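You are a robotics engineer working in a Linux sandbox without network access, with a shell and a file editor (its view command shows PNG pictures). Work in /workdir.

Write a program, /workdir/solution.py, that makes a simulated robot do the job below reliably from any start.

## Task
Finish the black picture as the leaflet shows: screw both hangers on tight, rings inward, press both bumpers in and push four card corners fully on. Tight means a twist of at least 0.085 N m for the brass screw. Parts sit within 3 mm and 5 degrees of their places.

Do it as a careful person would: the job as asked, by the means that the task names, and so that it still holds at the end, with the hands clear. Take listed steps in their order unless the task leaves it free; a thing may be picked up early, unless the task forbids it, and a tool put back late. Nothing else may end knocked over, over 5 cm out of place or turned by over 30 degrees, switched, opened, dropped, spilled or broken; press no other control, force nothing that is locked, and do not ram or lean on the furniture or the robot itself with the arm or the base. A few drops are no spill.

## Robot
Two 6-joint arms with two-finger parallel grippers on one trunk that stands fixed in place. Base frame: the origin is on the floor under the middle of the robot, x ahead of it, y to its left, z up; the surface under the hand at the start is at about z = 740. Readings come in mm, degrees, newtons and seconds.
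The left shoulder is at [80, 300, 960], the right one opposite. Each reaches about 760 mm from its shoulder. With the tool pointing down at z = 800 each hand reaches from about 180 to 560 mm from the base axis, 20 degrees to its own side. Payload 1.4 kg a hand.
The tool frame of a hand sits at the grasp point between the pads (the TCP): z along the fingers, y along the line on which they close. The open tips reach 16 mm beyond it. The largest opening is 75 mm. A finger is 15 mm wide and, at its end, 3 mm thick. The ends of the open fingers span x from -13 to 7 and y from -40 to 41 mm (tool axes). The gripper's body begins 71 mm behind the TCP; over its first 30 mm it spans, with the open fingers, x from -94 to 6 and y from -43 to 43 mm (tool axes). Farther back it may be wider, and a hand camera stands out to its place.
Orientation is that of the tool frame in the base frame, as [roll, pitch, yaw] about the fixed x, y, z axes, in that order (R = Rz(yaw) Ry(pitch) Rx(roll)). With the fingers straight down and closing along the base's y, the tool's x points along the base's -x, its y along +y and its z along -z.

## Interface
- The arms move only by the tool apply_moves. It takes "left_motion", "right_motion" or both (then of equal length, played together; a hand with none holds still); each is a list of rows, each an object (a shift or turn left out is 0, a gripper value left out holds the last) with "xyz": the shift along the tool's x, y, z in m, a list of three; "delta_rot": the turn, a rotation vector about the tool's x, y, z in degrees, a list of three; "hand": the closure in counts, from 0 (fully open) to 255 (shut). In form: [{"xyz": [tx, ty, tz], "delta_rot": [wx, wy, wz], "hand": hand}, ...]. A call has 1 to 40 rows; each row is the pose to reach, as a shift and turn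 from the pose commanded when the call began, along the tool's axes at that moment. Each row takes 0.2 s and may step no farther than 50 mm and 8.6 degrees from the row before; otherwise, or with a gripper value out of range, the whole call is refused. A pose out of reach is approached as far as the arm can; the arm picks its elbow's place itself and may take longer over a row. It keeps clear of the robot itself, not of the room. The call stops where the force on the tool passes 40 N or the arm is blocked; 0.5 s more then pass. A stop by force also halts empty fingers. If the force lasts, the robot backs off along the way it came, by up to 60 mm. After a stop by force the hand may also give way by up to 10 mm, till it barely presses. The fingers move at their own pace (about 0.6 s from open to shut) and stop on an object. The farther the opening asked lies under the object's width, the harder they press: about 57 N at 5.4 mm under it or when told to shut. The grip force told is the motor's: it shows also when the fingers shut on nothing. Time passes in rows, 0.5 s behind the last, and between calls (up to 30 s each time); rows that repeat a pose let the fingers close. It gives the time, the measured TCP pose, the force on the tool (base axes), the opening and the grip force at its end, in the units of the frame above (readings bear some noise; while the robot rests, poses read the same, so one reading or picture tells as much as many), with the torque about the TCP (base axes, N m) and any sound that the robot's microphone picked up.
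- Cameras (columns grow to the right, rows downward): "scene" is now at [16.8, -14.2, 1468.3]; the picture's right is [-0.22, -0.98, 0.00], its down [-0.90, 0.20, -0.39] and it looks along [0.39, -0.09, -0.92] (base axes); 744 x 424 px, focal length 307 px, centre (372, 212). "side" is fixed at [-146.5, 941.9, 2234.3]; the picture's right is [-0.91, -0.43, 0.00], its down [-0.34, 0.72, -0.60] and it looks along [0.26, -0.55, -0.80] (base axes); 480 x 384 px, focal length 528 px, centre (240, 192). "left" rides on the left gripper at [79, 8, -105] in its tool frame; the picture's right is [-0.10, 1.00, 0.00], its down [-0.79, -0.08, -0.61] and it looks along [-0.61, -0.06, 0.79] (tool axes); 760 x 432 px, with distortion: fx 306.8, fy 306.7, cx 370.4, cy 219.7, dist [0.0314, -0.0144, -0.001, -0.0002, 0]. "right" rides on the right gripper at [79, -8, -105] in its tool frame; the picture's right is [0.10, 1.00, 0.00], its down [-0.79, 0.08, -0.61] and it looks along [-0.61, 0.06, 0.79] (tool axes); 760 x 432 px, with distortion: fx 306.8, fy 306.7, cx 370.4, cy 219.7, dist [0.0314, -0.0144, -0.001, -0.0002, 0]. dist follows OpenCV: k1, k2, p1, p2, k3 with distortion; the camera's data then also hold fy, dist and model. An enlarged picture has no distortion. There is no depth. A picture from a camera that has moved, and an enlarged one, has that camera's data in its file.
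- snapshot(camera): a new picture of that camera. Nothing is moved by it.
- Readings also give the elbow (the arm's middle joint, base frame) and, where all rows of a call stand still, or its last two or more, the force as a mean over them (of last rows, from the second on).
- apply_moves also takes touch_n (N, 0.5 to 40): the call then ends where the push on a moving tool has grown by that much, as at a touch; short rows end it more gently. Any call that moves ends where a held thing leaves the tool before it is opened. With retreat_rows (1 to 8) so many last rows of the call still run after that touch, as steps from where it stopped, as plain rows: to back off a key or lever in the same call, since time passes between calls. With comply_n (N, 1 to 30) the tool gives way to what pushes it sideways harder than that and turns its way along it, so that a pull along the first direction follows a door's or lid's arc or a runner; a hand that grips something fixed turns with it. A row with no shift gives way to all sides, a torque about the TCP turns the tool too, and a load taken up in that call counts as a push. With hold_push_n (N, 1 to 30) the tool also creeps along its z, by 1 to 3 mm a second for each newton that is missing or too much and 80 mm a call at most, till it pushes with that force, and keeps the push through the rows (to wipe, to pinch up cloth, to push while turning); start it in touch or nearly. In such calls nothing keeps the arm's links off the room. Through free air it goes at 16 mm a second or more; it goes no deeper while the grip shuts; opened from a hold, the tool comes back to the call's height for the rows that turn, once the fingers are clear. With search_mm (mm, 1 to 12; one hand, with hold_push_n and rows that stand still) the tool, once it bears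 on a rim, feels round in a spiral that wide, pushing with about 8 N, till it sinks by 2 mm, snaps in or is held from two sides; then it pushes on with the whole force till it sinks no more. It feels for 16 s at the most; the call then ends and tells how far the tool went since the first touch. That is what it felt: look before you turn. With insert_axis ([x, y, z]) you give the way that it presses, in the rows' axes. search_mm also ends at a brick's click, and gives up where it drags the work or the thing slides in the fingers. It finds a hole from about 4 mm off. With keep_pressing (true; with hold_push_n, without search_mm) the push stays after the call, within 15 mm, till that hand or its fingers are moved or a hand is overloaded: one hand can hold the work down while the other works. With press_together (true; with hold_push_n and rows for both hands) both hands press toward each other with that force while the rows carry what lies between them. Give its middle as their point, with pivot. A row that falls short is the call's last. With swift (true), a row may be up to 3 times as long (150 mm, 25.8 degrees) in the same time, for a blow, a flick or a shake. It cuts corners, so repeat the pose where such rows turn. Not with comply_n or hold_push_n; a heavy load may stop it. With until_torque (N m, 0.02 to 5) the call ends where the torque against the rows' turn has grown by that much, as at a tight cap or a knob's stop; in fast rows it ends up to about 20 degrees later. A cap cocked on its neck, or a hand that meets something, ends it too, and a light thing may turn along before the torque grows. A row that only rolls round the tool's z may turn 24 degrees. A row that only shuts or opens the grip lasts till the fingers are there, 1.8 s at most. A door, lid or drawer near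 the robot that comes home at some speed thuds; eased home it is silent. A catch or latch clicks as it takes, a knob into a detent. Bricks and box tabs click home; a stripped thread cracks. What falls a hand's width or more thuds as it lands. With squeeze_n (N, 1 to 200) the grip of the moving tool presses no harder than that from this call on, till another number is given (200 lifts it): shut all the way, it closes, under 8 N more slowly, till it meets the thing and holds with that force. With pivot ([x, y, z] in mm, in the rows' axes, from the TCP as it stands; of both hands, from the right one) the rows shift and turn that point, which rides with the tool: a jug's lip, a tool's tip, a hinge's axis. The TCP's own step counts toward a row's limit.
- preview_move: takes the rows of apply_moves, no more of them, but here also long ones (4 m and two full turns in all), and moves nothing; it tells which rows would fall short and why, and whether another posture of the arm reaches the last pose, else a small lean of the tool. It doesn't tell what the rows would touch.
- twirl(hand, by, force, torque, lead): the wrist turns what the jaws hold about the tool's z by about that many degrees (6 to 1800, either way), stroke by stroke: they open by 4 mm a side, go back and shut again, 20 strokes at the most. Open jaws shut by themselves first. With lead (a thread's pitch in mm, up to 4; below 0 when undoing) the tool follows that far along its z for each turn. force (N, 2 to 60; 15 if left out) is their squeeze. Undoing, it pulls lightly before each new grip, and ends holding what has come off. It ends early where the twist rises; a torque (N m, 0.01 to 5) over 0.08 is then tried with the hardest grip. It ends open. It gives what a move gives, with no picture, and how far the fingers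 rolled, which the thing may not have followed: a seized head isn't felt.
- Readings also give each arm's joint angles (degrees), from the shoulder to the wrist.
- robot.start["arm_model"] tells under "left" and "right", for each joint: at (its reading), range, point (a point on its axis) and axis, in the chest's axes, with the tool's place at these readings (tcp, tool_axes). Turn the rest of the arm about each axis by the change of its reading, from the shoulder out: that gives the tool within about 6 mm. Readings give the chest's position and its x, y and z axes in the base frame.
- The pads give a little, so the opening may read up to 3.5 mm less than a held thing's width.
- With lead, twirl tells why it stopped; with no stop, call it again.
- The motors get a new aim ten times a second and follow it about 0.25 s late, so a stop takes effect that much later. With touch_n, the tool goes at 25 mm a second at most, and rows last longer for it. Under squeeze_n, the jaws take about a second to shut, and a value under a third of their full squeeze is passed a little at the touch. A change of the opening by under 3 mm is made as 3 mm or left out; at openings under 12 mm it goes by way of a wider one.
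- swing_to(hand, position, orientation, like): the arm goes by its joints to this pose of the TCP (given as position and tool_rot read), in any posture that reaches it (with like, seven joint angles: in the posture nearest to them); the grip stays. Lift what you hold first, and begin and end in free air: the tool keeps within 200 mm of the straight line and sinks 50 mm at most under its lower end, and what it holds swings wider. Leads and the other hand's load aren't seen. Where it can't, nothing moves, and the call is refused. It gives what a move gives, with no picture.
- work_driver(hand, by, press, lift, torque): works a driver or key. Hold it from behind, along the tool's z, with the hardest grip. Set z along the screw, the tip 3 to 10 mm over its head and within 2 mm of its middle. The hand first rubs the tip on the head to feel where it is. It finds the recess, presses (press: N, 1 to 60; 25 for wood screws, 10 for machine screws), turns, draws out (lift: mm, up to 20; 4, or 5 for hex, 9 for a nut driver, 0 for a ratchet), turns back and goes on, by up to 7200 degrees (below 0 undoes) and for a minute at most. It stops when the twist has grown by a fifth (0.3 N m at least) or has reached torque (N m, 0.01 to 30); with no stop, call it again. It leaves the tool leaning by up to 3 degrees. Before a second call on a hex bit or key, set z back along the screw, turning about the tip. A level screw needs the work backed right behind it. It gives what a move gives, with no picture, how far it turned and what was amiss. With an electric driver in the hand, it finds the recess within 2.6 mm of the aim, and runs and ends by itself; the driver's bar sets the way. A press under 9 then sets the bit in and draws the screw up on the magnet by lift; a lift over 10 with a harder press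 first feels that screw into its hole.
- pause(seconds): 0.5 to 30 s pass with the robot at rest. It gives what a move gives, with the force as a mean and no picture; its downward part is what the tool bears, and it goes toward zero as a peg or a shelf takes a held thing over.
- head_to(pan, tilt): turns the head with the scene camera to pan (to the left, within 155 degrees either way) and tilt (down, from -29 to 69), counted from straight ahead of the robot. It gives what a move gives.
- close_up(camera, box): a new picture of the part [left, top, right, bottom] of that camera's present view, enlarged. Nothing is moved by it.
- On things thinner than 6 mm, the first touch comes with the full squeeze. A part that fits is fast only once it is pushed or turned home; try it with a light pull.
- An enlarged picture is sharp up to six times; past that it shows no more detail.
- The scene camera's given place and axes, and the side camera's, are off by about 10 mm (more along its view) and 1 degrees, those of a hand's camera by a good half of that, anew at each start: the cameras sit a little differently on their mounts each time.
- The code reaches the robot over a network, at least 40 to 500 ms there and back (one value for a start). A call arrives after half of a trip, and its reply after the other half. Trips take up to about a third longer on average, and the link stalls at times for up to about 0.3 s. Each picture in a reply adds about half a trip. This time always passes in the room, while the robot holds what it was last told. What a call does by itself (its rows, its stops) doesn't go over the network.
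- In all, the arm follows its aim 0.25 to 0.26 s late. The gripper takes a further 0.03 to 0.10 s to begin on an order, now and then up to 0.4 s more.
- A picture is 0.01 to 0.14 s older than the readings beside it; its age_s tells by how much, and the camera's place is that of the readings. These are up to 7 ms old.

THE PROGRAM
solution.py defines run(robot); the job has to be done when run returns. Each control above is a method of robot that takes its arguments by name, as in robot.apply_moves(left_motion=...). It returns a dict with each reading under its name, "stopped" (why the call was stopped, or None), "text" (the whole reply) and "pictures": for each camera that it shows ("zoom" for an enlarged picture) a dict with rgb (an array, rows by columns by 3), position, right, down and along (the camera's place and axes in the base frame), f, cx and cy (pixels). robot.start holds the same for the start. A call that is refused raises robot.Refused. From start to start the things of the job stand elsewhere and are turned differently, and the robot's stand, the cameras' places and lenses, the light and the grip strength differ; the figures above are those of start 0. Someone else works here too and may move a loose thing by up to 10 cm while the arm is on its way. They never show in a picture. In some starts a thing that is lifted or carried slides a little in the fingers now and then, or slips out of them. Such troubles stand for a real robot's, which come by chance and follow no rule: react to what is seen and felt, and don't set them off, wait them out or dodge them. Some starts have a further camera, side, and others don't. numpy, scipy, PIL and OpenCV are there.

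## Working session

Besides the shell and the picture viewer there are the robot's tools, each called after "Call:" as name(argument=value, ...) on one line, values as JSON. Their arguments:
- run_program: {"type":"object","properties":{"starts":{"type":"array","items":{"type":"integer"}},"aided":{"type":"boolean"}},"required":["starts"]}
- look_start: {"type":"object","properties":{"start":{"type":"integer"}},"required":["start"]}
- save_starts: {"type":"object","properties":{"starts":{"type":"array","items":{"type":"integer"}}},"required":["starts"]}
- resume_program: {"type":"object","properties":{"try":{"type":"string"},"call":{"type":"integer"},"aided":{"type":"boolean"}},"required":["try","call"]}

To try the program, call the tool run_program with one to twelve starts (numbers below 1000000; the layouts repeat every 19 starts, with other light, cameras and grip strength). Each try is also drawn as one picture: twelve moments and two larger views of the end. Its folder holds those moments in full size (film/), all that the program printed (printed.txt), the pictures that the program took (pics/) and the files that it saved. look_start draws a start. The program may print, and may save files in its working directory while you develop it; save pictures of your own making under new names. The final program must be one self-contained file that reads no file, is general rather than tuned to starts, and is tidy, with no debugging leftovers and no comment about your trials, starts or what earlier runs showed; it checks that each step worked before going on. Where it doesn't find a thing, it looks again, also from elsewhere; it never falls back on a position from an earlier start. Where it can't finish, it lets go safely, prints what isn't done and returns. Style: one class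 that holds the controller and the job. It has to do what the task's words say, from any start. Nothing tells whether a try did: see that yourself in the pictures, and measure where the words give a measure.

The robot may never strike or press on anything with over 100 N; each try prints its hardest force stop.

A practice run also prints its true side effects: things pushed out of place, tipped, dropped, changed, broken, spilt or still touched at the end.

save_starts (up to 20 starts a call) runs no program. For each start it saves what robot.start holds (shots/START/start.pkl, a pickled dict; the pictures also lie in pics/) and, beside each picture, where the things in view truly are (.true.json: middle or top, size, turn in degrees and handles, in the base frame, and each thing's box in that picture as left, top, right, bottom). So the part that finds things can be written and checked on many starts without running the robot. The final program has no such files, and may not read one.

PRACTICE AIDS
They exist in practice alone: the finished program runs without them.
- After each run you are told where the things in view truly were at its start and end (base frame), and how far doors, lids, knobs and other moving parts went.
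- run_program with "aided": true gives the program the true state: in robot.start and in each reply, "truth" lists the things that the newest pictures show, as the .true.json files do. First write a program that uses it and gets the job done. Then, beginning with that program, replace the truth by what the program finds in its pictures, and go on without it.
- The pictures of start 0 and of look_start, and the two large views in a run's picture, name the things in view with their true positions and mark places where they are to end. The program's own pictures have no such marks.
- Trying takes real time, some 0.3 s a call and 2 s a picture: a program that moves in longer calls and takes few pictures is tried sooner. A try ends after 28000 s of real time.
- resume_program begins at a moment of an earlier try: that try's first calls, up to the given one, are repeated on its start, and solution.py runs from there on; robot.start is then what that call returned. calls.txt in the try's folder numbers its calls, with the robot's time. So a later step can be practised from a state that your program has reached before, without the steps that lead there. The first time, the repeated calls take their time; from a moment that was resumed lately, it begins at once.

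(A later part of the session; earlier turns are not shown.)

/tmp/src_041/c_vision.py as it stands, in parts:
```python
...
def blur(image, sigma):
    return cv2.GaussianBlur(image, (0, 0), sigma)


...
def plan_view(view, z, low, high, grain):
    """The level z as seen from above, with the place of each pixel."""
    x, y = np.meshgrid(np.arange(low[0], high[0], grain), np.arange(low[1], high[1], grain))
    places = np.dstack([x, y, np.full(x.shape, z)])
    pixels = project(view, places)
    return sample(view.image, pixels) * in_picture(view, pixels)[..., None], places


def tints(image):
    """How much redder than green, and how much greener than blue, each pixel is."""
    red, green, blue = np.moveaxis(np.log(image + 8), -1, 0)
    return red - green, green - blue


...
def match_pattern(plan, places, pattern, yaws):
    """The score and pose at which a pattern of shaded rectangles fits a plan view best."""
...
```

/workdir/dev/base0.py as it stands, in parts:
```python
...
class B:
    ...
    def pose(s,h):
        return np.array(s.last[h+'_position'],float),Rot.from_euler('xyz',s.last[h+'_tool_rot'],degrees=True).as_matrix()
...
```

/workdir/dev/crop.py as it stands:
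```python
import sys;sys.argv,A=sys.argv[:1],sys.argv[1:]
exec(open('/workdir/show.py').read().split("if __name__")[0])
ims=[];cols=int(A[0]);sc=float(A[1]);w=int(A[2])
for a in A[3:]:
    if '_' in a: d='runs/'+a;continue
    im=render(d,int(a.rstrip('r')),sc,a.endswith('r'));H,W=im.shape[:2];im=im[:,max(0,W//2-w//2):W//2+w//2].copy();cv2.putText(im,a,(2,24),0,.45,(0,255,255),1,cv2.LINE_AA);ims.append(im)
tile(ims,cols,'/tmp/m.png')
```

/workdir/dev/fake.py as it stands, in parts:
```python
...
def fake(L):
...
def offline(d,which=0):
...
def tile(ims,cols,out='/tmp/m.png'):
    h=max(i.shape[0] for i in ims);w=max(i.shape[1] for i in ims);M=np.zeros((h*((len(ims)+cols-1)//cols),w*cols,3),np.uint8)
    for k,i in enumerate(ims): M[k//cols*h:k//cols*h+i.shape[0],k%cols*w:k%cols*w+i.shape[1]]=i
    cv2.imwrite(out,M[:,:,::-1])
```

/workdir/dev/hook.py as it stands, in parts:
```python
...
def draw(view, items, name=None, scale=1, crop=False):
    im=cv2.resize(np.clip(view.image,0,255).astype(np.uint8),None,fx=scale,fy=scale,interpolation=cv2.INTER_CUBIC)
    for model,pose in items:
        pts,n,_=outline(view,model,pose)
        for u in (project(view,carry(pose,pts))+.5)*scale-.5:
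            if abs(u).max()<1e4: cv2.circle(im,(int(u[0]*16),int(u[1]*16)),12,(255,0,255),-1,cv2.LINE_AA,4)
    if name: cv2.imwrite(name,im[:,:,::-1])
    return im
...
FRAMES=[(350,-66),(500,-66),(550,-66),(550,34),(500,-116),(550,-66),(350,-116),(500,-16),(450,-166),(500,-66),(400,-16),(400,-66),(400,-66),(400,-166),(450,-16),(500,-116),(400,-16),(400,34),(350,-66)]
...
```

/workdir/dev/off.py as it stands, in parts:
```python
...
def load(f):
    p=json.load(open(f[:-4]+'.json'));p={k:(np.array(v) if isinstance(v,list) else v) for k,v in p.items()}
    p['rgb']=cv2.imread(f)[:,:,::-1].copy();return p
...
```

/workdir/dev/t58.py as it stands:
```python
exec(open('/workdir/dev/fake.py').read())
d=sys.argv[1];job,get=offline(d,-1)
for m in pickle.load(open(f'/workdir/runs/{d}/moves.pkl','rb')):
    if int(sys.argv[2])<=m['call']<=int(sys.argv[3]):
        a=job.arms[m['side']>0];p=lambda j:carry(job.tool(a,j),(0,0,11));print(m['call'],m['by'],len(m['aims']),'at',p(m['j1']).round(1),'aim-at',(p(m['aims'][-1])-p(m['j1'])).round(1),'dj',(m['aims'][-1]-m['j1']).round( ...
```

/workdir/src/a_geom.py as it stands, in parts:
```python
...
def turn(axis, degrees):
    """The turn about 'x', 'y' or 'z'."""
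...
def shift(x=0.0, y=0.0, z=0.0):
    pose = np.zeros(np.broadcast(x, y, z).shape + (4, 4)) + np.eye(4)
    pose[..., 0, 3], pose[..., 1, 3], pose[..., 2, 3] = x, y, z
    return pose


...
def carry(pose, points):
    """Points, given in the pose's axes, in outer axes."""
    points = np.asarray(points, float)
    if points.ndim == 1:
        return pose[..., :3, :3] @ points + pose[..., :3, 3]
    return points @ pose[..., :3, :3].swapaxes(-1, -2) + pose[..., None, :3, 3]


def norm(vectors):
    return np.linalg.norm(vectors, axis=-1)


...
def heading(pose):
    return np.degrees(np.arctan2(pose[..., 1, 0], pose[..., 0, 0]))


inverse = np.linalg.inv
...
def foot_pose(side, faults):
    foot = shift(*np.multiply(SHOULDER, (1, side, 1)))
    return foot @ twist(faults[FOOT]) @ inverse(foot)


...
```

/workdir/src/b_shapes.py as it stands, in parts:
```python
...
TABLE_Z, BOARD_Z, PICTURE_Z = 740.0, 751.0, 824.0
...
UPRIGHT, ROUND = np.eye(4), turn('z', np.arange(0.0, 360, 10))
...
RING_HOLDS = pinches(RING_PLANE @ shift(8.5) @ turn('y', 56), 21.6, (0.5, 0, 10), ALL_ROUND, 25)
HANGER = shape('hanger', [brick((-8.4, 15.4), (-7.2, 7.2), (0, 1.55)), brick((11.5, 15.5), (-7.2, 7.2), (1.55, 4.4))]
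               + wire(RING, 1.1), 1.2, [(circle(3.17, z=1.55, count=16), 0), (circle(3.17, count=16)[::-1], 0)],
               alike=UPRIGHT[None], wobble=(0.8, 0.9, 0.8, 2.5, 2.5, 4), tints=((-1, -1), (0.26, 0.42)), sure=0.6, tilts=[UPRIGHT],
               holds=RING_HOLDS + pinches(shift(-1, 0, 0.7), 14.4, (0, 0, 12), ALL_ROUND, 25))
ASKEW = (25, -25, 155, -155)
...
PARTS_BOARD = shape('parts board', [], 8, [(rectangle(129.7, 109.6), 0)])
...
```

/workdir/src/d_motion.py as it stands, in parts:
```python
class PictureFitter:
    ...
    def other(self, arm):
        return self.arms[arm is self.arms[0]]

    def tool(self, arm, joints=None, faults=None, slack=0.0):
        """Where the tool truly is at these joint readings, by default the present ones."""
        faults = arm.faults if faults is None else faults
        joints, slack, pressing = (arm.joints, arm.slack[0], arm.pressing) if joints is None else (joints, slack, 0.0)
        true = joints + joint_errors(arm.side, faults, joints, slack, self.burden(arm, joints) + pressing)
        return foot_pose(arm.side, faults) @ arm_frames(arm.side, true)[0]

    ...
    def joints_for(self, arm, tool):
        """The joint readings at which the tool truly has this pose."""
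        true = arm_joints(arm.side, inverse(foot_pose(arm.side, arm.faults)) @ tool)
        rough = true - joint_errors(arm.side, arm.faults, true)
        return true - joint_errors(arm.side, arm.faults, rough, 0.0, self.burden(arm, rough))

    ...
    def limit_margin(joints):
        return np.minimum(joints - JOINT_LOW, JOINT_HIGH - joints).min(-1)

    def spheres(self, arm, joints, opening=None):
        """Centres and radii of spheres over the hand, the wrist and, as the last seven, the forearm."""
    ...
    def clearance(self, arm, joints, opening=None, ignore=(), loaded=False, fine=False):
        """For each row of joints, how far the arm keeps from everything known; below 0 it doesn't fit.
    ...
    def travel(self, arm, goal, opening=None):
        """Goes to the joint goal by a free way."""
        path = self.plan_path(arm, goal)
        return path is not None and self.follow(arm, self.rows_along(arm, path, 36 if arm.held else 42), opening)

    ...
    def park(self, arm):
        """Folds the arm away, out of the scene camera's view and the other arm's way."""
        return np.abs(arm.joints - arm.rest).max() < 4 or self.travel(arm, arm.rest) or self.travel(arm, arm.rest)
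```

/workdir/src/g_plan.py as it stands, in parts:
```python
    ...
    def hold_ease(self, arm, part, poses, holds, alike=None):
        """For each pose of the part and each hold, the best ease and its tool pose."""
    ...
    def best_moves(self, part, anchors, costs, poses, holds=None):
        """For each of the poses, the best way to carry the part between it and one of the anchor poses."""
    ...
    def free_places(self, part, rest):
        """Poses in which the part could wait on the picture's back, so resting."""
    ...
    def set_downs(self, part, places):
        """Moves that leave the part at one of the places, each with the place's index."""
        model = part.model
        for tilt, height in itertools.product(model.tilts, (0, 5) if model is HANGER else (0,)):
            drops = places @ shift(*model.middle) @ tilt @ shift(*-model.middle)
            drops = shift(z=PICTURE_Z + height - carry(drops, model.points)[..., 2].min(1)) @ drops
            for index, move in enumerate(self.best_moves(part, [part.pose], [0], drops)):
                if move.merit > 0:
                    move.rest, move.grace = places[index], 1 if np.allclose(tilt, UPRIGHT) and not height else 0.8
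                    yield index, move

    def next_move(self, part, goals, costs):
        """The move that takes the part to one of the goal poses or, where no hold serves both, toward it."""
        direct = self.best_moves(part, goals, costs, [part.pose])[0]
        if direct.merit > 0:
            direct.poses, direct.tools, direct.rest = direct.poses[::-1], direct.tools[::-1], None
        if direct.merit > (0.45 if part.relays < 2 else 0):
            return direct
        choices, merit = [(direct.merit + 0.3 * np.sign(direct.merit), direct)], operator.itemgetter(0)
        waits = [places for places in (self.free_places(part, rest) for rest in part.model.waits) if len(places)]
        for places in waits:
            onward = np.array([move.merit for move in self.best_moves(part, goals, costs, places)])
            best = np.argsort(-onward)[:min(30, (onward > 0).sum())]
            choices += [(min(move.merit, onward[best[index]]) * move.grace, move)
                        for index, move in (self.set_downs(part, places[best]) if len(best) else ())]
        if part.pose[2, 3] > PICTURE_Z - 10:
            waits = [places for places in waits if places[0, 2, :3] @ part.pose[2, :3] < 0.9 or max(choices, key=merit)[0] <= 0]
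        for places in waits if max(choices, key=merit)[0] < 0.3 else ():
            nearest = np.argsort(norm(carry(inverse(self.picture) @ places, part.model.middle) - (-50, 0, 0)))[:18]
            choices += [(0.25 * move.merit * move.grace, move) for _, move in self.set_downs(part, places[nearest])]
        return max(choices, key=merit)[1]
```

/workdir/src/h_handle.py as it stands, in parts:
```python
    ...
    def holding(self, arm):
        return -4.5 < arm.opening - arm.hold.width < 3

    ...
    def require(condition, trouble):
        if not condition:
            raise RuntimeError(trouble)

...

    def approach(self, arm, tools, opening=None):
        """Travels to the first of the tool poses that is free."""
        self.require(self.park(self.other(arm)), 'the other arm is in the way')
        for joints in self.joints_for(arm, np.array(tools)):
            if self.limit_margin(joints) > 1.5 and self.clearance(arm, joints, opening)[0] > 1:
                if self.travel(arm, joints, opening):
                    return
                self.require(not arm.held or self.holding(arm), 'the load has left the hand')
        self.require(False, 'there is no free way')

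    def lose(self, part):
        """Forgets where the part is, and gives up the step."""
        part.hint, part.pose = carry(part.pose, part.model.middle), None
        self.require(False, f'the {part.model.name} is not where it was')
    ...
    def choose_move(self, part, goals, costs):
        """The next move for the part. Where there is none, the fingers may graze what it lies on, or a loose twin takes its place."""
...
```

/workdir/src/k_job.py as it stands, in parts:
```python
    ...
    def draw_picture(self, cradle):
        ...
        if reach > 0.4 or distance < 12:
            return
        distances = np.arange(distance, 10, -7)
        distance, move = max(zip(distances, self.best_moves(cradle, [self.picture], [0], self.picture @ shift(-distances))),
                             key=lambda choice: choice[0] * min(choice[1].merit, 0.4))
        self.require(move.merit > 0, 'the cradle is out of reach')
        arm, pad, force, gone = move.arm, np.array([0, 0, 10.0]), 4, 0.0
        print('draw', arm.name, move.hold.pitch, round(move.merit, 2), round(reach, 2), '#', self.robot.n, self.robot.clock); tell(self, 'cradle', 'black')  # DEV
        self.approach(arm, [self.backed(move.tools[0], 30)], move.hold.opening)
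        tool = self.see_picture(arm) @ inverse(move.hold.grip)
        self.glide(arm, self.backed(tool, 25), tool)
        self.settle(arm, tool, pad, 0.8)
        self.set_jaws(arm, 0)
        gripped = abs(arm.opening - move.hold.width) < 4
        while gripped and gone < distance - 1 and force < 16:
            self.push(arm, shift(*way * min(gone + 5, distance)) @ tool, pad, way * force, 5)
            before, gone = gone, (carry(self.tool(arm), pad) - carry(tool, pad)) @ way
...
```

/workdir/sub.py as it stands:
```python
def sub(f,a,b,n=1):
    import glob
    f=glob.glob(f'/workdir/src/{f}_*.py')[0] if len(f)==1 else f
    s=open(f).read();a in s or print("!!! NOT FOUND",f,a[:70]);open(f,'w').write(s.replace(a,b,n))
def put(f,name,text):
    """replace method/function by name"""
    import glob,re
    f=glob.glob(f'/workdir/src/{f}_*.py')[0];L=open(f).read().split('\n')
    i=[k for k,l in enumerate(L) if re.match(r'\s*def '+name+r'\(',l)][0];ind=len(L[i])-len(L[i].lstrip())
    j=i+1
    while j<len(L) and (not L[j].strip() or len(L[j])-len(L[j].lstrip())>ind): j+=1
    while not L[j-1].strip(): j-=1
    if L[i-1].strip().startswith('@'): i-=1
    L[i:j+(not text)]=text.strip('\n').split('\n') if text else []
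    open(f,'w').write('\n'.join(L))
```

```bash
cd /workdir && ./lg 043_start57 105 210 all; echo; ./lg 043_start64 18 125 all
```

```text
105:STEP mount_hanger right screw # 148 230.9
106:move right hanger right 21.6 20.0 0.99 # 148 230.9
first right hanger [0.4 -0.9 -0.8 -0.4 0.6 -0.9] 0.75 v 69
see right hanger [1.7 -0.1 1.4 -0.6 -0.7 0.3] 0.57 1.0 v 70
see right hanger [-0.1 -0.3 -0.3 0.1 -0.4 0] 0.61 1.0 v 71
pinch 0.74 1 w 22.0 [-0.6 -0.1 -0.1 0.2 -0.6 -0.1]
held [0.2 -0.1 -0.1 -0.3 -0.9 -0.2] 0.63 0.63 0.91 22.0 v 72
held [-0.8 0 0.6 -0.7 -1.6 -1.2] 0.59 0.59 0.94 22.0 v 73
picture [-0.7 0.4 -0.2 -0.2 -0.1 0] 0.85 0.48 v 74
swoop [-0.3 0.3 3.7] # 161
picture [-0.7 0.7 -0.5 -0.2 -0.1 0] 0.86 0.44 v 75
swoop [0.2 -0.6 2.9] # 163
picture [-0.7 0.4 -0.6 -0.2 -0.1 -0.1] 0.86 0.44 v 76
swoop [0.3 -1.2 2.9] # 165
held [-0.3 0 0.6 -0.3 0 -0.2] 0.61 0.61 0.93 22.0 v 77
picture [-0.1 0.2 -0.6 -0.1 -0.1 -0.1] 0.86 0.44 v 78
gauge [-0.2 -1 3]
picture [-0.1 0.2 -0.6 -0.1 -0.1 -0.1] 0.86 0.44 v 79
swoop [0.1 -0.7 1] # 169
held [0 0.1 -0.1 0.5 0.5 0.9] 0.64 0.64 0.95 22.0 v 80
picture [-0.1 0.2 -0.6 -0.2 -0.1 -0.2] 0.86 0.44 v 81
gauge [0 -0.6 1]
picture [-0.1 0.2 -0.6 -0.2 -0.1 -0.2] 0.86 0.44 v 82
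slid [0 -0.6 0.2 -0.6 -0.9 -0.7] # 172
picture [-0.4 0.5 -0.6 -0.2 0 -0.1] 0.85 0.44 v 83
slid [0.1 -0.7 0.2 -0.7 -0.8 -0.4] # 175
picture [-0.6 0.7 -0.5 -0.1 0.1 -0.2] 0.85 0.44 v 84
slid [0.3 -0.4 0.1 -0.6 -0.2 0.2] # 183
picture [-0.6 0.4 0 -0.2 -0.2 -0.1] 0.85 0.47 v 85
see right hanger [0.3 -0.5 0 0 0 -0.1] 0.59 1.0 v 86
OFFSET right hanger [0.3 -0.5 0 0 0 -0.1] TRUE [0 -1 -0.3] yaw 90.0 tilt 0
136:move right screw right 9 30.0 1.14 # 187 278.9
first right screw [0.2 0.5 1.6 -0.1 -0.3 -1.4] 0.81 v 87
see right screw [0.2 -1.1 1.5 0.5 0.1 -1] 0.81 0.94 v 88
see right screw [0.5 0.2 3.4 -0.4 0.2 -3.2] 0.81 1.0 v 89
pinch 0.6 1 w 7.9 [1 0 -0.4 0 0 -0.1]
held [0.1 0.3 -1.6 -0.7 -1.4 -0.5] 0.61 SLID 0.74 0.71 7.9 v 90
held [1.2 -0.1 -1.2 0.2 1.2 -0.1] 0.68 SLID 0.8 0.73 7.9 v 91
picture [0.6 -1.7 -0.4 -0.1 -0.2 -0.3] 0.86 0.5 v 92
see right hanger [0.2 0.4 0 0 0 -0.8] 0.1 0.75 v 93
right screw: the hanger is not where it was
>> #201 stopped in row 33 (right hand): the held thing left the tool; the commanded pose is now the measured one
right screw: the load has left the hand
track [-0.1 -0.2 0 0 0 -0.2] 0.9 0.94 tilt 0.48 v 94
review right hanger [-1.2 0.4 0 0 0 -4.4] 0.21 1.0 v 95
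review left bumper [0 0 0 0 0 0.1] 0.81 1.0 v 96
spot screw [417.8 -329.9 752.7] 0.18 0.69 v 97
spot screw [417.7 -329.8 752.9] 0.18 0.69 v 97
spot hanger [395.1 -58.4 837.3] 0.48 0.48 v 98
spot hanger [331.1 45.3 834.1] 0.15 0.53 v 98
spot hanger [395.6 -59.3 837.5] 0.5 0.46 v 98
spot hanger [395.2 -55.6 837.3] 0.5 0.47 v 101
spot hanger [394.8 -56 837.2] 0.49 0.47 v 101
162:STEP mount_hanger right screw # 215 315.0
163:move right hanger left 2 -40.0 0.1 relay # 215 315.0
first right hanger [25.7 3.1 0.5 22.7 -116.4 -120.2] 0.27 v 106
right screw: the hanger is not where it was
track [0 0 0 0 0 0] 0.89 0.94 tilt 0.47 v 107
spot hanger [331.2 45.4 834.1] 0.16 0.52 v 108
spot hanger [394.9 -55.9 837.3] 0.49 0.48 v 109
spot hanger [395.5 -55.7 837.3] 0.5 0.48 v 109
spot hanger [395 -58.1 837.2] 0.5 0.51 v 109
spot hanger [325.9 45.4 834] 0.16 0.48 v 109
spot hanger [395.4 -55.9 837.3] 0.5 0.5 v 112
spot hanger [395.5 -56 837.3] 0.5 0.47 v 112
spot hanger [394.8 -58 837.2] 0.5 0.51 v 112
spot hanger [330.9 45.2 834.1] 0.15 0.51 v 112
spot hanger [331 45.4 834.1] 0.16 0.53 v 113
spot hanger [223.9 149.5 759.4] 0.18 0.46 v 113
180:STEP mount_hanger right screw # 228 388.5
181:move right hanger right 14.4 -75.0 1.21 relay # 228 388.5
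first right hanger [0.6 -1.2 0.5 -0.7 -0.2 2.7] 0.53 v 117
see right hanger [-1.2 -3.2 1.1 0.6 -0.3 0.8] 0.28 1.0 v 118
right screw: the hanger is not where it was
track [0 0 0 0 0 0] 0.88 0.94 tilt 0.47 v 119
review left hanger [-0.4 0 0 0.1 0 0.4] 0.74 0.82 v 120
review left screw [-0.1 -0.2 0 -1.2 0.3 0.1] 0.81 1.0 v 121
spot hanger [395.3 -81 837.4] 0.5 0.45 v 122
spot hanger [395.1 -58.4 837.3] 0.48 0.47 v 122
spot hanger [331 45.2 834.1] 0.15 0.53 v 122
spot hanger [395.6 -59.3 837.5] 0.51 0.46 v 122
spot hanger [395.5 -55.9 837.2] 0.51 0.47 v 123
spot hanger [328.6 45.8 834] 0.16 0.51 v 124
spot hanger [327 45.2 834] 0.15 0.51 v 125
spot hanger [394.9 -55.7 837.3] 0.49 0.47 v 126
spot hanger [394.6 -56.1 837.2] 0.49 0.46 v 126
spot hanger [410.3 -39.5 837.6] 0.5 0.45 v 126
spot hanger [395.3 -55.8 837.3] 0.51 0.48 v 128
spot hanger [395.6 -55.5 837.2] 0.5 0.46 v 128
spot hanger [395 -55.8 837.3] 0.49 0.46 v 129
spot hanger [395.5 -55.6 837.3] 0.5 0.48 v 129
spot hanger [395 -58.1 837.2] 0.5 0.51 v 129
spot hanger [331.1 45.2 834.1] 0.15 0.53 v 129
206:STEP mount_hanger right screw # 245 446.5
207:move right hanger left 14.4 -75.0 1.17 relay # 245 446.5
first right hanger [0.8 0.6 0.4 -0.6 -0.7 1.8] 0.52 v 131
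see right hanger [-0.8 -1.4 0.1 0.5 0 0.3] 0.28 1.0 v 132
right screw: the hanger is not where it was

18:STEP mount_hanger left screw # 45 116.3
19:move left hanger right 2 -30.0 0.29 # 45 116.3
first left hanger [-0.3 -3.5 -0.4 -0.3 -0.6 1] 0.72 v 29
see left hanger [-0.7 0.7 0.3 0.3 0.9 -0.9] 0.54 1.0 v 30
see left hanger [-0.4 0 0 -0.2 -0.1 -1.1] 0.46 1.0 v 31
pinch 0.18 6 w 3.1 [0.6 0 0.3 0 -0.1 0.2]
held [-1.9 0.3 2.7 -0.1 -6.9 -0.4] 0.39 SLID 0.53 0.9 3.2 v 32
held [7.3 -0.6 -6.4 0.5 19.6 0.7] 0.3 SLID 0.54 0.86 3.1 v 33
picture [0.4 -0.2 0 0.1 0.1 0.1] 0.75 0.41 v 34
swoop [-0.5 -1.1 3.1] # 63
picture [0 -0.2 -0.2 0 0 0] 0.78 0.44 v 35
swoop [-0.2 0 2.9] # 65
picture [-0.1 0 -0.3 0.1 0 0] 0.78 0.43 v 36
swoop [3.1 0.8 3.2] # 67
held [2 0.5 1.6 -0.4 0.7 0.3] 0.42 SLID 0.6 0.87 2.9 v 37
picture [-0.4 -0.1 -0.1 0 0.1 -0.1] 0.77 0.42 v 38
gauge [2.5 2.6 1.3]
picture [-0.4 -0.1 -0.1 0 0.1 -0.1] 0.77 0.42 v 39
slid [6.8 4.2 0.2 1.1 -0.1 0.5] # 70
>> #71 stopped in row 2 (right hand): the held thing left the tool; the commanded pose is now the measured one
>> #72 stopped in row 1 (right hand): the held thing left the tool; the commanded pose is now the measured one
picture [0.1 0.3 0.6 0.1 -0.1 0] 0.75 0.46 v 40
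slid [-0.5 -0.2 -0.9 0.2 0.4 0.2] # 76
picture [-0.4 0.3 0.3 0.1 -0.1 0.1] 0.76 0.47 v 41
slid [0.6 -0.2 0.5 0 0.1 0] # 79
picture [0.6 -0.8 0.7 0.1 0 0] 0.77 0.48 v 42
see left hanger [3.9 -1.8 0 0.1 0 -8] 0.28 1.0 v 43
left screw: the hanger is not where it was
track [0 0.1 0 0 0 0] 0.85 1.0 tilt 0.41 v 44
review left hanger [5.1 6.3 0 0 0 -3.2] 0.32 1.0 v 45
spot hanger [547.3 63.3 837.4] 0.5 0.69 v 47
spot hanger [533.5 -18 837.3] 0.5 0.48 v 47
spot hanger [547.4 62.1 837.5] 0.5 0.67 v 47
spot hanger [559.3 -0.1 834] 0.17 0.46 v 47
spot hanger [533.5 -18.3 837.2] 0.5 0.47 v 47
spot hanger [534.8 -21.9 837.6] 0.49 0.48 v 47
spot hanger [535.9 -23.7 837] 0.49 0.46 v 47
57:STEP mount_hanger left screw # 99 180.1
58:move left hanger left 14.4 -90.0 1.12 relay # 99 180.1
first left hanger [1.5 1.3 -0.1 -0.2 0.6 1.3] 0.62 v 55
see left hanger [0.1 -1.4 0.2 0.2 -0.5 2.1] 0.55 1.0 v 56
see left hanger [0.7 -1.2 -0.6 0.6 0 1.6] 0.62 1.0 v 57
pinch 1.11 10 w 14.2 [-0.2 0 1.1 0.1 0.1 0.2]
held [-0.5 0.1 -0.4 -0.1 -0.6 -0.5] 0.74 0.74 0.59 14.2 v 58
held [0.1 0 0.2 -0.1 -1 0] 0.62 0.62 0.6 14.2 v 59
65:move left hanger right 14.4 -80.0 1.16 relay # 123 264.2
first left hanger [0.6 -1.1 0.2 0 0.4 0] 0.71 v 60
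see left hanger [2 1.5 -2.2 -0.1 -0.3 0] 0.53 1.0 v 61
see left hanger [1.4 -0.9 -0.9 0.4 0.6 0.6] 0.52 1.0 v 62
pinch 0.9 6 w 14.6 [-0.1 0 0.1 0.2 0.3 0]
held [-0.1 -0.1 0.1 -0.2 -1.5 -1.3] 0.61 0.61 0.64 14.4 v 63
held [0.1 0.3 -0.1 0.3 0 0.1] 0.66 0.66 0.66 14.4 v 64
72:move left hanger right 14.4 -75.0 1.18 relay # 144 298.5
first left hanger [-1.8 -1.7 -0.9 -0.7 0.7 -0.3] 0.8 v 65
see left hanger [0.2 0.3 -0.6 0.7 -0.3 -0.2] 0.59 1.0 v 66
see left hanger [0.6 0.5 -0.2 0 -0.1 0.3] 0.6 1.0 v 67
pinch 0.47 1 w 14.6 [-1.1 0 -2.5 0.2 -0.2 0.1]
held [-0.2 0.1 0.1 -0.2 -2 0.3] 0.56 0.56 0.64 14.6 v 68
held [-0.2 0 0.3 0.1 -0.2 0.4] 0.62 0.62 0.65 14.6 v 69
79:move left hanger right 14.4 -80.0 1.2 relay # 159 320.3
first left hanger [-1 0.4 -0.6 -0.5 -0.4 0.7] 0.77 v 70
see left hanger [1.6 0.4 -0.9 0.2 0.6 -0.2] 0.56 1.0 v 71
see left hanger [-0.3 0.8 -0.3 -0.1 -0.1 -0.3] 0.64 1.0 v 72
pinch 0.95 8 w 14.4 [0.7 0 -0.2 0.2 -0.1 0.1]
held [-1.4 0.2 -0.2 0.7 -0.6 -0.2] 0.4 SLID 0.67 0.61 14.4 v 73
held [-0.1 0 0.2 0.2 -0.1 0.2] 0.66 0.66 0.61 14.4 v 74
86:move left hanger right 14.4 -75.0 1.14 relay # 181 348.0
first left hanger [-0.1 -3.1 -1 -0.4 -0.1 0.7] 0.78 v 75
see left hanger [1.1 0.7 -0.9 0.2 0.2 0.2] 0.57 1.0 v 76
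see left hanger [-0.1 0.9 -0.5 -0.2 0 0.2] 0.6 1.0 v 77
pinch 0.86 9 w 14.4 [-0.9 0 -1.9 0.3 -0.3 -0.1]
held [-0.8 0.1 -0.5 -0.4 0.2 0] 0.55 0.55 0.66 14.4 v 78
held [-0.2 0 0.2 0.1 0 -0.6] 0.57 0.57 0.67 14.4 v 79
93:move left hanger left 14.4 -90.0 1.13 relay # 204 378.5
first left hanger [-0.4 0.7 -1.3 0 0 -0.2] 0.64 v 80
see left hanger [-0.2 -0.3 0.7 0.1 0.3 -0.5] 0.6 1.0 v 81
see left hanger [0.1 0 0.5 0.3 0.1 0.6] 0.61 1.0 v 82
pinch 0.81 2 w 14.2 [-0.2 0 -0.9 -0.4 -0.1 -0.3]
held [-0.1 0 -0.1 0.4 2.2 -0.2] 0.63 SLID 0.76 0.62 14.2 v 83
held [0.3 -0.1 0.2 -0.2 -1.6 -0.1] 0.66 0.66 0.61 14.2 v 84
100:move left hanger right 14.4 -75.0 1.16 relay # 221 407.3
first left hanger [-0.5 -1.1 -0.1 -0.3 0.2 0] 0.76 v 85
see left hanger [1.9 0.3 -2.1 0.1 -0.3 0.1] 0.53 1.0 v 86
see left hanger [0.9 0.1 -1 0.6 -0.1 0.6] 0.53 1.0 v 87
pinch 0.61 8 w 14.6 [-0.1 0 0.5 0 -0.2 0.2]
held [-0.4 -0.2 -0.2 -1.1 -1 2] 0.48 0.48 0.62 14.6 v 88
held [-0.4 0.2 0.3 0.7 0.1 -1.2] 0.58 0.58 0.63 14.6 v 89
left screw: the hanger does not come to lie as needed
track [0 0 0 0 0 0] 0.84 0.96 tilt 0.41 v 90
review left hanger [-2.6 1.5 0 0 0 -2.8] 0.63 1.0 v 91
review right hanger [-0.8 4.4 0 0 0 -23.2] 0.3 1.0 v 92
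spot hanger [533.3 -18.1 837.3] 0.5 0.47 v 93
spot hanger [559.5 -0.2 834] 0.17 0.46 v 93
spot bumper [557 -18.6 824.6] 0.73 0.51 v 93
spot hanger [533.4 -18.4 837.2] 0.5 0.47 v 93
spot hanger [535.3 -20.5 837.6] 0.49 0.47 v 93
spot hanger [535.9 -23.7 837] 0.49 0.47 v 93
spot hanger [389.2 -288.6 740.1] 1.0 0.72 v 97
spot hanger [389.9 -289 740.1] 1.0 0.69 v 97
121:STEP mount_hanger left screw # 257 447.5
122:move left hanger right 14.4 -80.0 1.17 relay # 257 447.5
first left hanger [1.6 -1 -0.3 0.2 0.7 1.9] 0.72 v 102
see left hanger [0.1 0.5 -0.3 0.8 0 0] 0.56 1.0 v 103
see left hanger [0.9 0.7 -0.9 -0.6 -0.1 1.2] 0.59 1.0 v 104
```

```bash
cd /workdir && ls runs/043_start64/*.pkl runs/043_start57/*.pkl | tr '\n' ' '; ./lg 043_start64 1 17 all; cat > dev/t68.py <<'E'
exec(open('/workdir/dev/fake.py').read())
import os
S=sorted(int(f.split('_')[-1][:-4]) for f in glob.glob('runs/043_start64/state_*'))
for s in S[2:4]:
    job,get=offline('043_start64',s);self=job
    for p in job.parts: print(p.name,None if p.pose is None else (p.pose[:3,3],p.pose[2,2].round(2)))
    h=job.parts[0];goals=job.picture@np.array([h.seat])
    for a in job.arms:
        e=job.hold_ease(a,h,goals,HANGER.holds)[0][0];print(a.name,[(k.width,float(k.pitch),round(float(x),2)) for k,x in zip(HANGER.holds,e) if x>0.01 and k.worth>.5])
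    print(job.best_moves(h,goals,[0],[h.pose])[0].merit)
    for rest in HANGER.waits:
        P=job.free_places(h,rest);print(len(P),max(m.merit for m in job.best_moves(h,goals,[0],P)),max([m.merit for _,m in job.set_downs(h,P)]+[-1]))
E
python3 dev/t68.py; python3 dev/t58.py 043_start57 183 202
```

```text
runs/043_start57/moves.pkl runs/043_start57/state_200.pkl runs/043_start57/state_201.pkl runs/043_start57/state_217.pkl runs/043_start57/state_232.pkl runs/043_start57/state_249.pkl runs/043_start57/state_266.pkl runs/043_start57/state_333.pkl runs/043_start57/state_356.pkl runs/043_start57/state_372.pkl runs/043_start57/state_386.pkl runs/043_start57/state_43.pkl runs/043_start57/views.pkl runs/043_start64/moves.pkl runs/043_start64/state_1013.pkl runs/043_start64/state_1162.pkl runs/043_start64/state_244.pkl runs/043_start64/state_389.pkl runs/043_start64/state_45.pkl runs/043_start64/state_517.pkl runs/043_start64/state_646.pkl runs/043_start64/state_735.pkl runs/043_start64/state_760.pkl runs/043_start64/state_87.pkl runs/043_start64/state_879.pkl runs/043_start64/views.pkl board 0.26 0.82 751.2
board 0.94 0.88 750.6
spot screw [590 -257.3 751.1] 1.0 0.76 v 5
spot hanger [522.2 -378 751.3] 1.0 0.76 v 5
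spot hanger [522.4 -378.2 750.9] 1.0 0.76 v 5
spot bumper [520.9 -273 751.2] 1.0 0.78 v 5
spot bumper [521 -273 751.2] 1.0 0.78 v 5
spot hanger [522 -377.9 751.5] 1.0 0.76 v 5
spot screw [462.9 -383.2 739.9] 1.0 0.73 v 6
spot corner [551.1 327.5 751.3] 1.0 0.57 v 14
spot corner [426.5 245 750.5] 1.0 0.8 v 14
spot corner [541.4 228.4 750.5] 1.0 0.8 v 14
spot corner [537.2 229.9 751.3] 1.0 0.56 v 14
spot corner [440.8 344.1 750.6] 1.0 0.8 v 14
spot corner [555.7 327.5 750.5] 1.0 0.82 v 14
17:STEP draw_picture cradle # 45 116.3
left hanger (array([446.53, -28.82, 837.34]), np.float64(0.5))
right hanger (array([534.8 , -21.89, 837.6 ]), np.float64(0.49))
left screw (array([ 590.01, -257.32,  751.1 ]), np.float64(1.0))
right screw (array([ 462.93, -383.22,  739.9 ]), np.float64(1.0))
left bumper (array([ 520.94, -272.98,  751.25]), np.float64(1.0))
right bumper None
upper left corner (array([555.72, 327.51, 750.55]), np.float64(1.0))
upper right corner (array([440.83, 344.07, 750.58]), np.float64(1.0))
lower left corner (array([541.43, 228.44, 750.46]), np.float64(1.0))
lower right corner (array([426.53, 245.  , 750.48]), np.float64(1.0))
right [(21.6, 40.0, 0.17), (21.6, 45.0, 0.6), (21.6, 40.0, 0.21), (21.6, 40.0, 0.14), (21.6, 40.0, 0.05), (21.6, 50.0, 0.08)]
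left [(21.6, -75.0, 0.08), (21.6, -70.0, 0.18), (21.6, -65.0, 0.27), (21.6, -60.0, 0.35), (21.6, -55.0, 0.37), (21.6, -50.0, 0.46), (21.6, -45.0, 0.63), (21.6, -45.0, 0.55), (21.6, -40.0, 0.8), (21.6, -40.0, 0.91), (21.6, -35.0, 0.93), (21.6, -35.0, 0.88), (21.6, -30.0, 0.44), (21.6, -30.0, 0.83), (21.6, -25.0, 0.77), (21.6, -20.0, 0.7), (21.6, -15.0, 0.62), (21.6, -10.0, 0.3), (21.6, -50.0, 0.31), (21.6, -50.0, 0.63), (21.6, -40.0, 0.56), (21.6, -40.0, 0.63), (21.6, -30.0, 0.35), (21.6, -30.0, 0.57), (21.6, -20.0, 0.47), (21.6, -10.0, 0.09), (21.6, -50.0, 0.32), (21.6, -50.0, 0.29), (21.6, -40.0, 0.56), (21.6, -40.0, 0.64), (21.6, -30.0, 0.3), (21.6, -30.0, 0.59), (21.6, -20.0, 0.49), (21.6, -10.0, 0.14), (21.6, -50.0, 0.32), (21.6, -40.0, 0.56), (21.6, -40.0, 0.67), (21.6, -30.0, 0.22), (21.6, -30.0, 0.61), (21.6, -20.0, 0.51), (21.6, -10.0, 0.2)]
-1.0
144 0.9492583525741722 -1
144 -1.0 1.2076239911564355
left hanger (array([445.67, -24.22, 837.34]), np.float64(0.5))
right hanger (array([ 389.19, -288.64,  740.13]), np.float64(1.0))
left screw (array([ 590.01, -257.32,  751.1 ]), np.float64(1.0))
right screw (array([ 462.93, -383.22,  739.9 ]), np.float64(1.0))
left bumper (array([ 520.94, -272.98,  751.25]), np.float64(1.0))
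right bumper (array([556.98, -18.64, 824.56]), np.float64(0.73))
upper left corner (array([555.72, 327.51, 750.55]), np.float64(1.0))
upper right corner (array([440.83, 344.07, 750.58]), np.float64(1.0))
lower left corner (array([541.43, 228.44, 750.46]), np.float64(1.0))
lower right corner (array([426.53, 245.  , 750.48]), np.float64(1.0))
right [(21.6, 40.0, 0.17), (21.6, 45.0, 0.6), (21.6, 40.0, 0.21), (21.6, 40.0, 0.14), (21.6, 40.0, 0.05), (21.6, 50.0, 0.08)]
left [(21.6, -75.0, 0.08), (21.6, -70.0, 0.18), (21.6, -65.0, 0.27), (21.6, -60.0, 0.35), (21.6, -55.0, 0.37), (21.6, -50.0, 0.46), (21.6, -45.0, 0.63), (21.6, -45.0, 0.55), (21.6, -40.0, 0.8), (21.6, -40.0, 0.91), (21.6, -35.0, 0.93), (21.6, -35.0, 0.88), (21.6, -30.0, 0.44), (21.6, -30.0, 0.83), (21.6, -25.0, 0.77), (21.6, -20.0, 0.7), (21.6, -15.0, 0.62), (21.6, -10.0, 0.3), (21.6, -50.0, 0.31), (21.6, -50.0, 0.63), (21.6, -40.0, 0.56), (21.6, -40.0, 0.63), (21.6, -30.0, 0.35), (21.6, -30.0, 0.57), (21.6, -20.0, 0.47), (21.6, -10.0, 0.09), (21.6, -50.0, 0.32), (21.6, -50.0, 0.29), (21.6, -40.0, 0.56), (21.6, -40.0, 0.64), (21.6, -30.0, 0.3), (21.6, -30.0, 0.59), (21.6, -20.0, 0.49), (21.6, -10.0, 0.14), (21.6, -50.0, 0.32), (21.6, -40.0, 0.56), (21.6, -40.0, 0.67), (21.6, -30.0, 0.22), (21.6, -30.0, 0.61), (21.6, -20.0, 0.51), (21.6, -10.0, 0.2)]
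-1.0
144 0.948843713630312 -1
144 -1.0 1.1997410518977496
184 let_go 2 at [ 394.6 -128.6  832.6] aim-at [-0.8  2.2 -3.9] dj [ 0.   0.   0.5 -1.   0.8  0.1] j [ 41.  47.  78.  71. -18.  44.]
185 glide 6 at [ 396.  -127.5  861.6] aim-at [0.  1.5 3.8] dj [ 0.2 -0.4 -0.3  0.4 -0.2 -0.1] j [ 41.  45.  74.  77. -19.  43.]
188 travel 10 at [ 406.  -273.5  816.6] aim-at [-4.7 -6.1 -6.5] dj [-0.5  0.6  1.3 -1.1 -0.2  0.4] j [ 27.  28. 118.  38. -31.  80.]
190 glide 7 at [ 416.1 -333.6  773. ] aim-at [3.3 3.3 2.5] dj [ 0.4 -0.  -0.9  0.8 -0.1 -0.2] j [ 16.  33. 124.  22. -32.  91.]
192 glide 5 at [ 422.7 -331.   763.7] aim-at [-2.6 -1.6 -3. ] dj [-0.2  0.3  0.5 -0.4  0.2  0.4] j [ 16.  36. 123.  20. -31.  92.]
194 pinch 2 at [ 422.2 -330.9  763.2] aim-at [-1.5 -1.2 -2.4] dj [-0.2  0.3  0.1 -0.1  0.2  0.1] j [ 16.  36. 124.  19. -31.  92.]
195 glide 6 at [ 421.3 -325.2  788. ] aim-at [ 1.1 -0.4  3.6] dj [-0.1 -0.7 -0.   0.2 -0.  -0.1] j [ 17.  31. 123.  25. -32.  91.]
197 travel 33 at [ 399.5 -155.6  861.1] aim-at [ 1.2  0.6 -2. ] dj [-0.   0.4 -0.  -0.5  0.3 -0.4] j [  3.  29. 106.  52.  30. -84.]
201 travel 34 at [ 417.  -327.3  788.1] aim-at [ 1.9 -0.3 -2.6] dj [-0.   0.8 -0.4 -0.4 -0.2  0. ] j [ 17.  30. 124.  25. -31.  91.]
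202 put_back 2 at [ 417.1 -326.8  788.4] aim-at [-0.1 -0.5 -0.3] dj [-0.1  0.   0.1 -0.1  0.   0.1] j [ 17.  30. 124.  25. -31.  91.]
```

```bash
cd /workdir && python3 dev/crop.py 3 0.7 760 043_start57 85 92 94 043_start64 33 44 90
```

```text
(no output)
```

View /tmp/m.png

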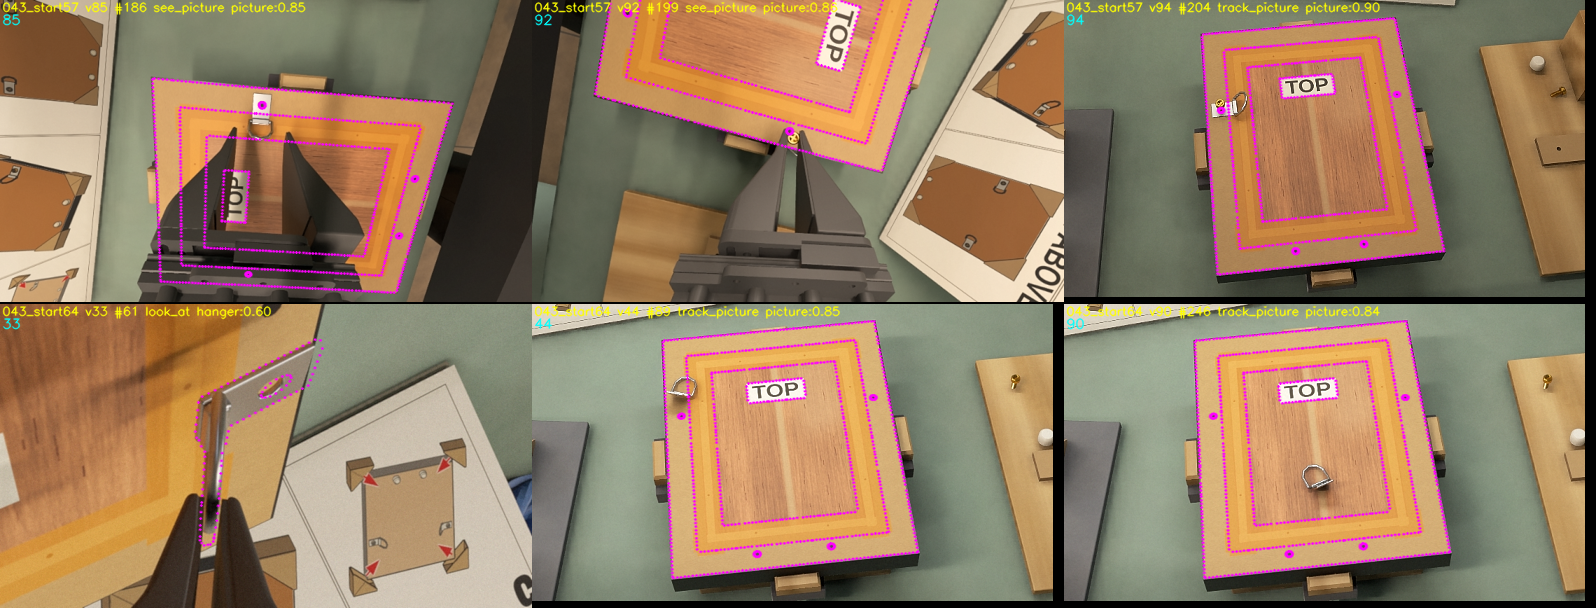

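```bash
cd /workdir && ./lg 043_start63 102 180 | grep -vE "swoop|gauge|slid"; grep -h "   board" runs/043*/out.txt; sed -n 60,185p src/a_geom.py | grep -n "def hand_spheres" -B8 -A22
```

```text
102:STEP mount_hanger right screw # 136 251.7
right screw: no hanger is found that a hand can take to its place
SEAT upper left corner [0.6 0.6 0.1 1] False v 80 TRUE [-31.8 189.2 -59] yaw -179.0 tilt 90
113:STEP mount_hanger right screw # 168 362.9
114:move right hanger right 2 50.0 0.05 relay # 168 362.9
first right hanger [5.7 -1.1 -0.6 -1.7 0.2 12.5] 0.4 v 99
right screw: the hanger is not where it was
review right screw [-0.1 0.1 0 0 0 30] 0.57 1.0 v 101
124:STEP mount_hanger right screw # 184 405.9
125:move right hanger right 14.4 -80.0 0.42 relay # 184 405.9
132:move right hanger left 14.4 -10.0 0.49 relay # 201 439.1
139:move right hanger right 21.6 -10.0 1.19 # 217 470.7
OFFSET right hanger [0.6 0.1 0 -0.1 0 0.4] TRUE [0 0 -0.3] yaw 90.0 tilt 0
164:move right screw right 9 -25.0 0.87 # 272 540.5
OFFSET right hanger [0.3 -0.1 0 -0.1 0 -0.4] TRUE [0 0 -0.3] yaw 90.0 tilt 0
   board 0.79 0.96 750.4
   board 0.89 0.82 749.4
   board 0.81 0.94 750.8
   board 0.88 0.85 750.2
   board 0.77 0.78 750.8
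   board 0.91 0.96 749.3
   board 0.26 0.82 751.2
   board 0.94 0.88 750.6
107-    return foot @ twist(faults[FOOT]) @ inverse(foot)
108-
109-
110-def beads(start, end, count, radius):
111-    """A row of spheres (x, y, z, radius)."""
112-    return np.c_[np.linspace(start, end, count), np.full(count, float(radius))]
113-
114-
115:def hand_spheres(side, opening):
116-    """Spheres in tool axes that cover the fingers, the gripper and its camera."""
117-    finger = np.vstack([beads((4.5, 1.5, 13.5), (-5.5, 1.5, 13.5), 3, 2.2), beads((3.5, 2, 7), (-10, 2, 7), 3, 3.2),
118-                        beads((2.5, 2.5, -1), (-16, 2.5, -1), 3, 4.5), beads((1, 3.5, -12), (-24, 3.5, -12), 3, 6.5),
119-                        beads((-2, 6, -28), (-36, 6, -28), 3, 10), beads((-5, 10, -52), (-55, 10, -52), 3, 16)])
120-    finger[:, 1] += opening / 2
121-    body = [beads((x, -32, -86), (x, 32, -86), 3, 21) for x in (-8, -44, -80)]
122-    camera = (83, 8 * side, -110)
123-    return np.vstack([finger, finger * (1, -1, 1, 1), *body, beads((-44, 0, -115), (-44, 0, -175), 3, 38),
124-                      beads((10, 0, -130), camera, 3, 13), beads(camera, camera, 1, 26)])
125-
126-
```

```bash
cd /workdir && cat > dev/t69.py <<'E'
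exec(open('/workdir/dev/fake.py').read())
job,get=offline('043_start57',200);M={m['call']:m for m in pickle.load(open('runs/043_start57/moves.pkl','rb'))}
h=job.parts[1];h.pose=job.picture@h.seat;a=job.arms[0];pts=carry(h.pose,HANGER.points)
for c,o in ((188,40),(197,8)):
    for j in M[c]['aims']:
        C,R=job.spheres(a,j,o);C=carry(foot_pose(a.side,a.faults),C);d=(norm(C[:,None]-pts).min(1)-R);print(c,job.tool(a,j)[:3,3],round(d.min(),1),d.argmin())
E
python3 dev/t69.py | awk 'NR<8 || NR%3==0 || NR>38'; grep -n "" runs/043_start57/calls.txt | sed -n '186,200p' | cut -c1-150
```

```text
188 [ 406.89 -133.77  877.93] 19.3 2
188 [ 426.69 -156.15  890.57] 39.5 8
188 [ 443.78 -180.74  904.95] 64.4 14
188 [ 453.18 -205.2   911.34] 77.3 17
188 [ 441.76 -224.16  878.7 ] 53.8 17
188 [ 427.05 -243.93  852.49] 31.0 43
188 [ 408.91 -264.47  829.29] 10.9 42
188 [ 399.33 -274.26  819.57] 6.3 42
197 [ 422.33 -311.02  826.68] 41.2 43
197 [ 413.59 -295.29  887.52] 92.3 44
197 [ 387.6  -279.42  950.4 ] 155.7 17
197 [ 374.02 -264.73  941.53] 141.7 2
197 [ 366.5  -245.98  918.65] 113.2 2
197 [ 362.58 -225.25  901.46] 87.8 2
197 [ 363.35 -204.68  889.43] 66.1 2
197 [ 369.24 -186.36  881.39] 48.5 2
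197 [ 379.88 -172.04  875.79] 36.2 2
197 [ 394.24 -162.93  870.93] 28.8 20
197 [ 399.59 -161.17  869.2 ] 26.6 0
197 [ 401.8  -160.64  868.46] 26.0 0
197 [ 401.8  -160.64  868.46] 26.0 0
197 [ 401.8  -160.64  868.46] 26.0 0
186:186 279.1 s snapshot
187:187 279.4 s close_up
188:188 282.6 s apply_moves
189:189 282.8 s close_up
190:190 285.1 s apply_moves
191:191 285.2 s close_up
192:192 287.0 s apply_moves
193:193 287.2 s close_up
194:194 289.1 s apply_moves
195:195 291.0 s apply_moves
196:196 291.1 s close_up
197:197 299.1 s apply_moves
198:198 299.3 s close_up
199:199 299.6 s snapshot
200:200 299.9 s close_up
```

```bash
cd /workdir && python3 - <<'E'
exec(open('/workdir/sub.py').read())
sub('b',"""sure=0.6, tilts=[UPRIGHT],
               holds=RING_HOLDS""","""sure=0.6,
               tilts=turn('y', np.array([0.0, 14, 28])), holds=RING_HOLDS""")
sub('g',"(0, 5) if model is HANGER","(0, 4) if model is HANGER")
sub('g',"""        direct = self.best_moves(part, goals, costs, [part.pose])[0]
""","""        firm = [hold for hold in part.model.holds if hold.width > 3]
        direct = self.best_moves(part, goals, costs, [part.pose], firm)[0]
""")
sub('g',"self.best_moves(part, goals, costs, places)])","self.best_moves(part, goals, costs, places, firm)])")
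put('h','approach','''
    def approach(self, arm, tools, opening=None):
        """Travels to one of the tool poses, to the first that leaves ample room."""
        self.require(self.park(self.other(arm)), 'the other arm is in the way')
        goals = self.joints_for(arm, np.array(tools))
        goals = goals[(self.limit_margin(goals) > 1.5) & (self.clearance(arm, goals, opening) > 1)]
        room = np.minimum(self.clearance(arm, goals, opening, fine=True), 24)
        for joints in goals[np.argsort(4 * np.arange(len(goals)) - room)]:
            if self.travel(arm, joints, opening):
                return
            self.require(not arm.held or self.holding(arm), 'the load has left the hand')
        self.require(False, 'there is no free way')
''')
E
cat > dev/t68.py <<'E'
exec(open('/workdir/dev/fake.py').read())
job,get=offline('043_start64',389);self=job
h=job.parts[0];goals=job.picture@np.array([h.seat]);h.relays=0
def show(m):
    if m.merit<=0: print(m.merit);return
    print(round(m.merit,2),m.arm.name,m.hold.width,m.hold.pitch,m.poses[1][:3,3],np.degrees(np.arccos(m.poses[1][2,2])).round(),None if m.rest is None else m.rest[2,2])
t=time.time();show(job.next_move(h,goals,[0]));print(time.time()-t)
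job,get=offline('043_start57',217);self=job
h=job.parts[1];goals=job.picture@np.array([h.seat]);h.relays=0;G=job.picture@inverse(shift(*FRAMES[0],824))
for y in (-167,-150,-130):
  for r in (0,1):
    for yaw in (-27,60,150,240):
        h.pose=G@shift(401,y,740)@turn('z',yaw)@HANGER.rests[r];print(y,r,yaw,end=' ')
        try: show(job.choose_move(h,goals,[0]))
        except RuntimeError as e: print('none')
E
python3 dev/t68.py
```

```text
0.87 right 14.4 -70.0 [435.82  51.33 835.23] 28.0 1.0
2.3385117053985596
-167 0 -27 0.26 right 2 -40.0 [ 300.61 -142.14  824.  ] 0.0 1.0
-167 0 60 none
-167 0 150 none
-167 0 240 0.26 right 2 20.0 [ 307.43 -153.78  824.  ] 0.0 1.0
-167 1 -27 none
-167 1 60 0.32 right 2 -10.0 [ 258.68 -157.88  835.23] 28.0 1.0
-167 1 150 0.11 right 2 20.0 [ 296.96 -140.83  835.23] 28.0 1.0
-167 1 240 none
-150 0 -27 0.19 right 2 -20.0 [ 248.11 -142.44  824.  ] 0.0 1.0
-150 0 60 none
-150 0 150 none
-150 0 240 0.25 right 2 20.0 [ 307.43 -153.78  824.  ] 0.0 1.0
-150 1 -27 none
-150 1 60 0.28 right 2 -30.0 [ 254.28 -157.9   835.23] 28.0 1.0
-150 1 150 0.16 right 2 20.0 [332.4  -64.97 837.34] 60.0 0.5000000000000001
-150 1 240 none
-130 0 -27 none
-130 0 60 none
-130 0 150 none
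-130 0 240 0.05 right 2 20.0 [323.31 -57.39 824.  ] 0.0 1.0
-130 1 -27 none
-130 1 60 0.06 right 2 -20.0 [312.29 -76.73 837.34] 60.0 0.5000000000000001
-130 1 150 none
-130 1 240 none
```

```bash
cd /workdir && cat > dev/t63.py <<'E'
exec(open('/workdir/dev/fake.py').read())
job,get=offline('043_start64',0);v=get(0);v.pose=job.scene_pose;self=job
plan, places = plan_view(v, BOARD_Z, self.picture[:2, 3] - (330, 620), self.picture[:2, 3] + (330, 620), 4)
red, yellow = tints(blur(plan, 0.8))
across = carry(inverse(self.picture), places)[..., 1]
wood = (red > 0.09) & (red < 0.55) & (yellow > 0.4) & (np.abs(across) > 150)
s,pose=match_pattern(wood.astype(np.float32), places, [(-130,130,110, 1)],heading(self.picture) + np.arange(-30, 31, 3));print(s,pose[:3,3],heading(pose))
for f in v.info['fits']:
    if f[0]=='parts board': print((v.pose@f[1])[:3,3],f[2])
print(job.boards[0][:3,3])
w=get(2)
tile([draw(v,[(PARTS_BOARD,job.boards[0])]),draw(w,[(PARTS_BOARD,job.boards[0])]),np.dstack([wood*255]*3)],3)
E
python3 dev/t63.py
```

```text
0.39523062109947205 [ 639.13 -371.62  751.  ] -11.335733969624076
[ 610.43 -347.25  751.1 ] 0.35051500877351466
[ 607.77 -346.15  751.17] 0.35311263866979015
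[ 621.41 -347.86  750.99] 0.281316118795147
[ 608.75 -339.24  751.19]
```

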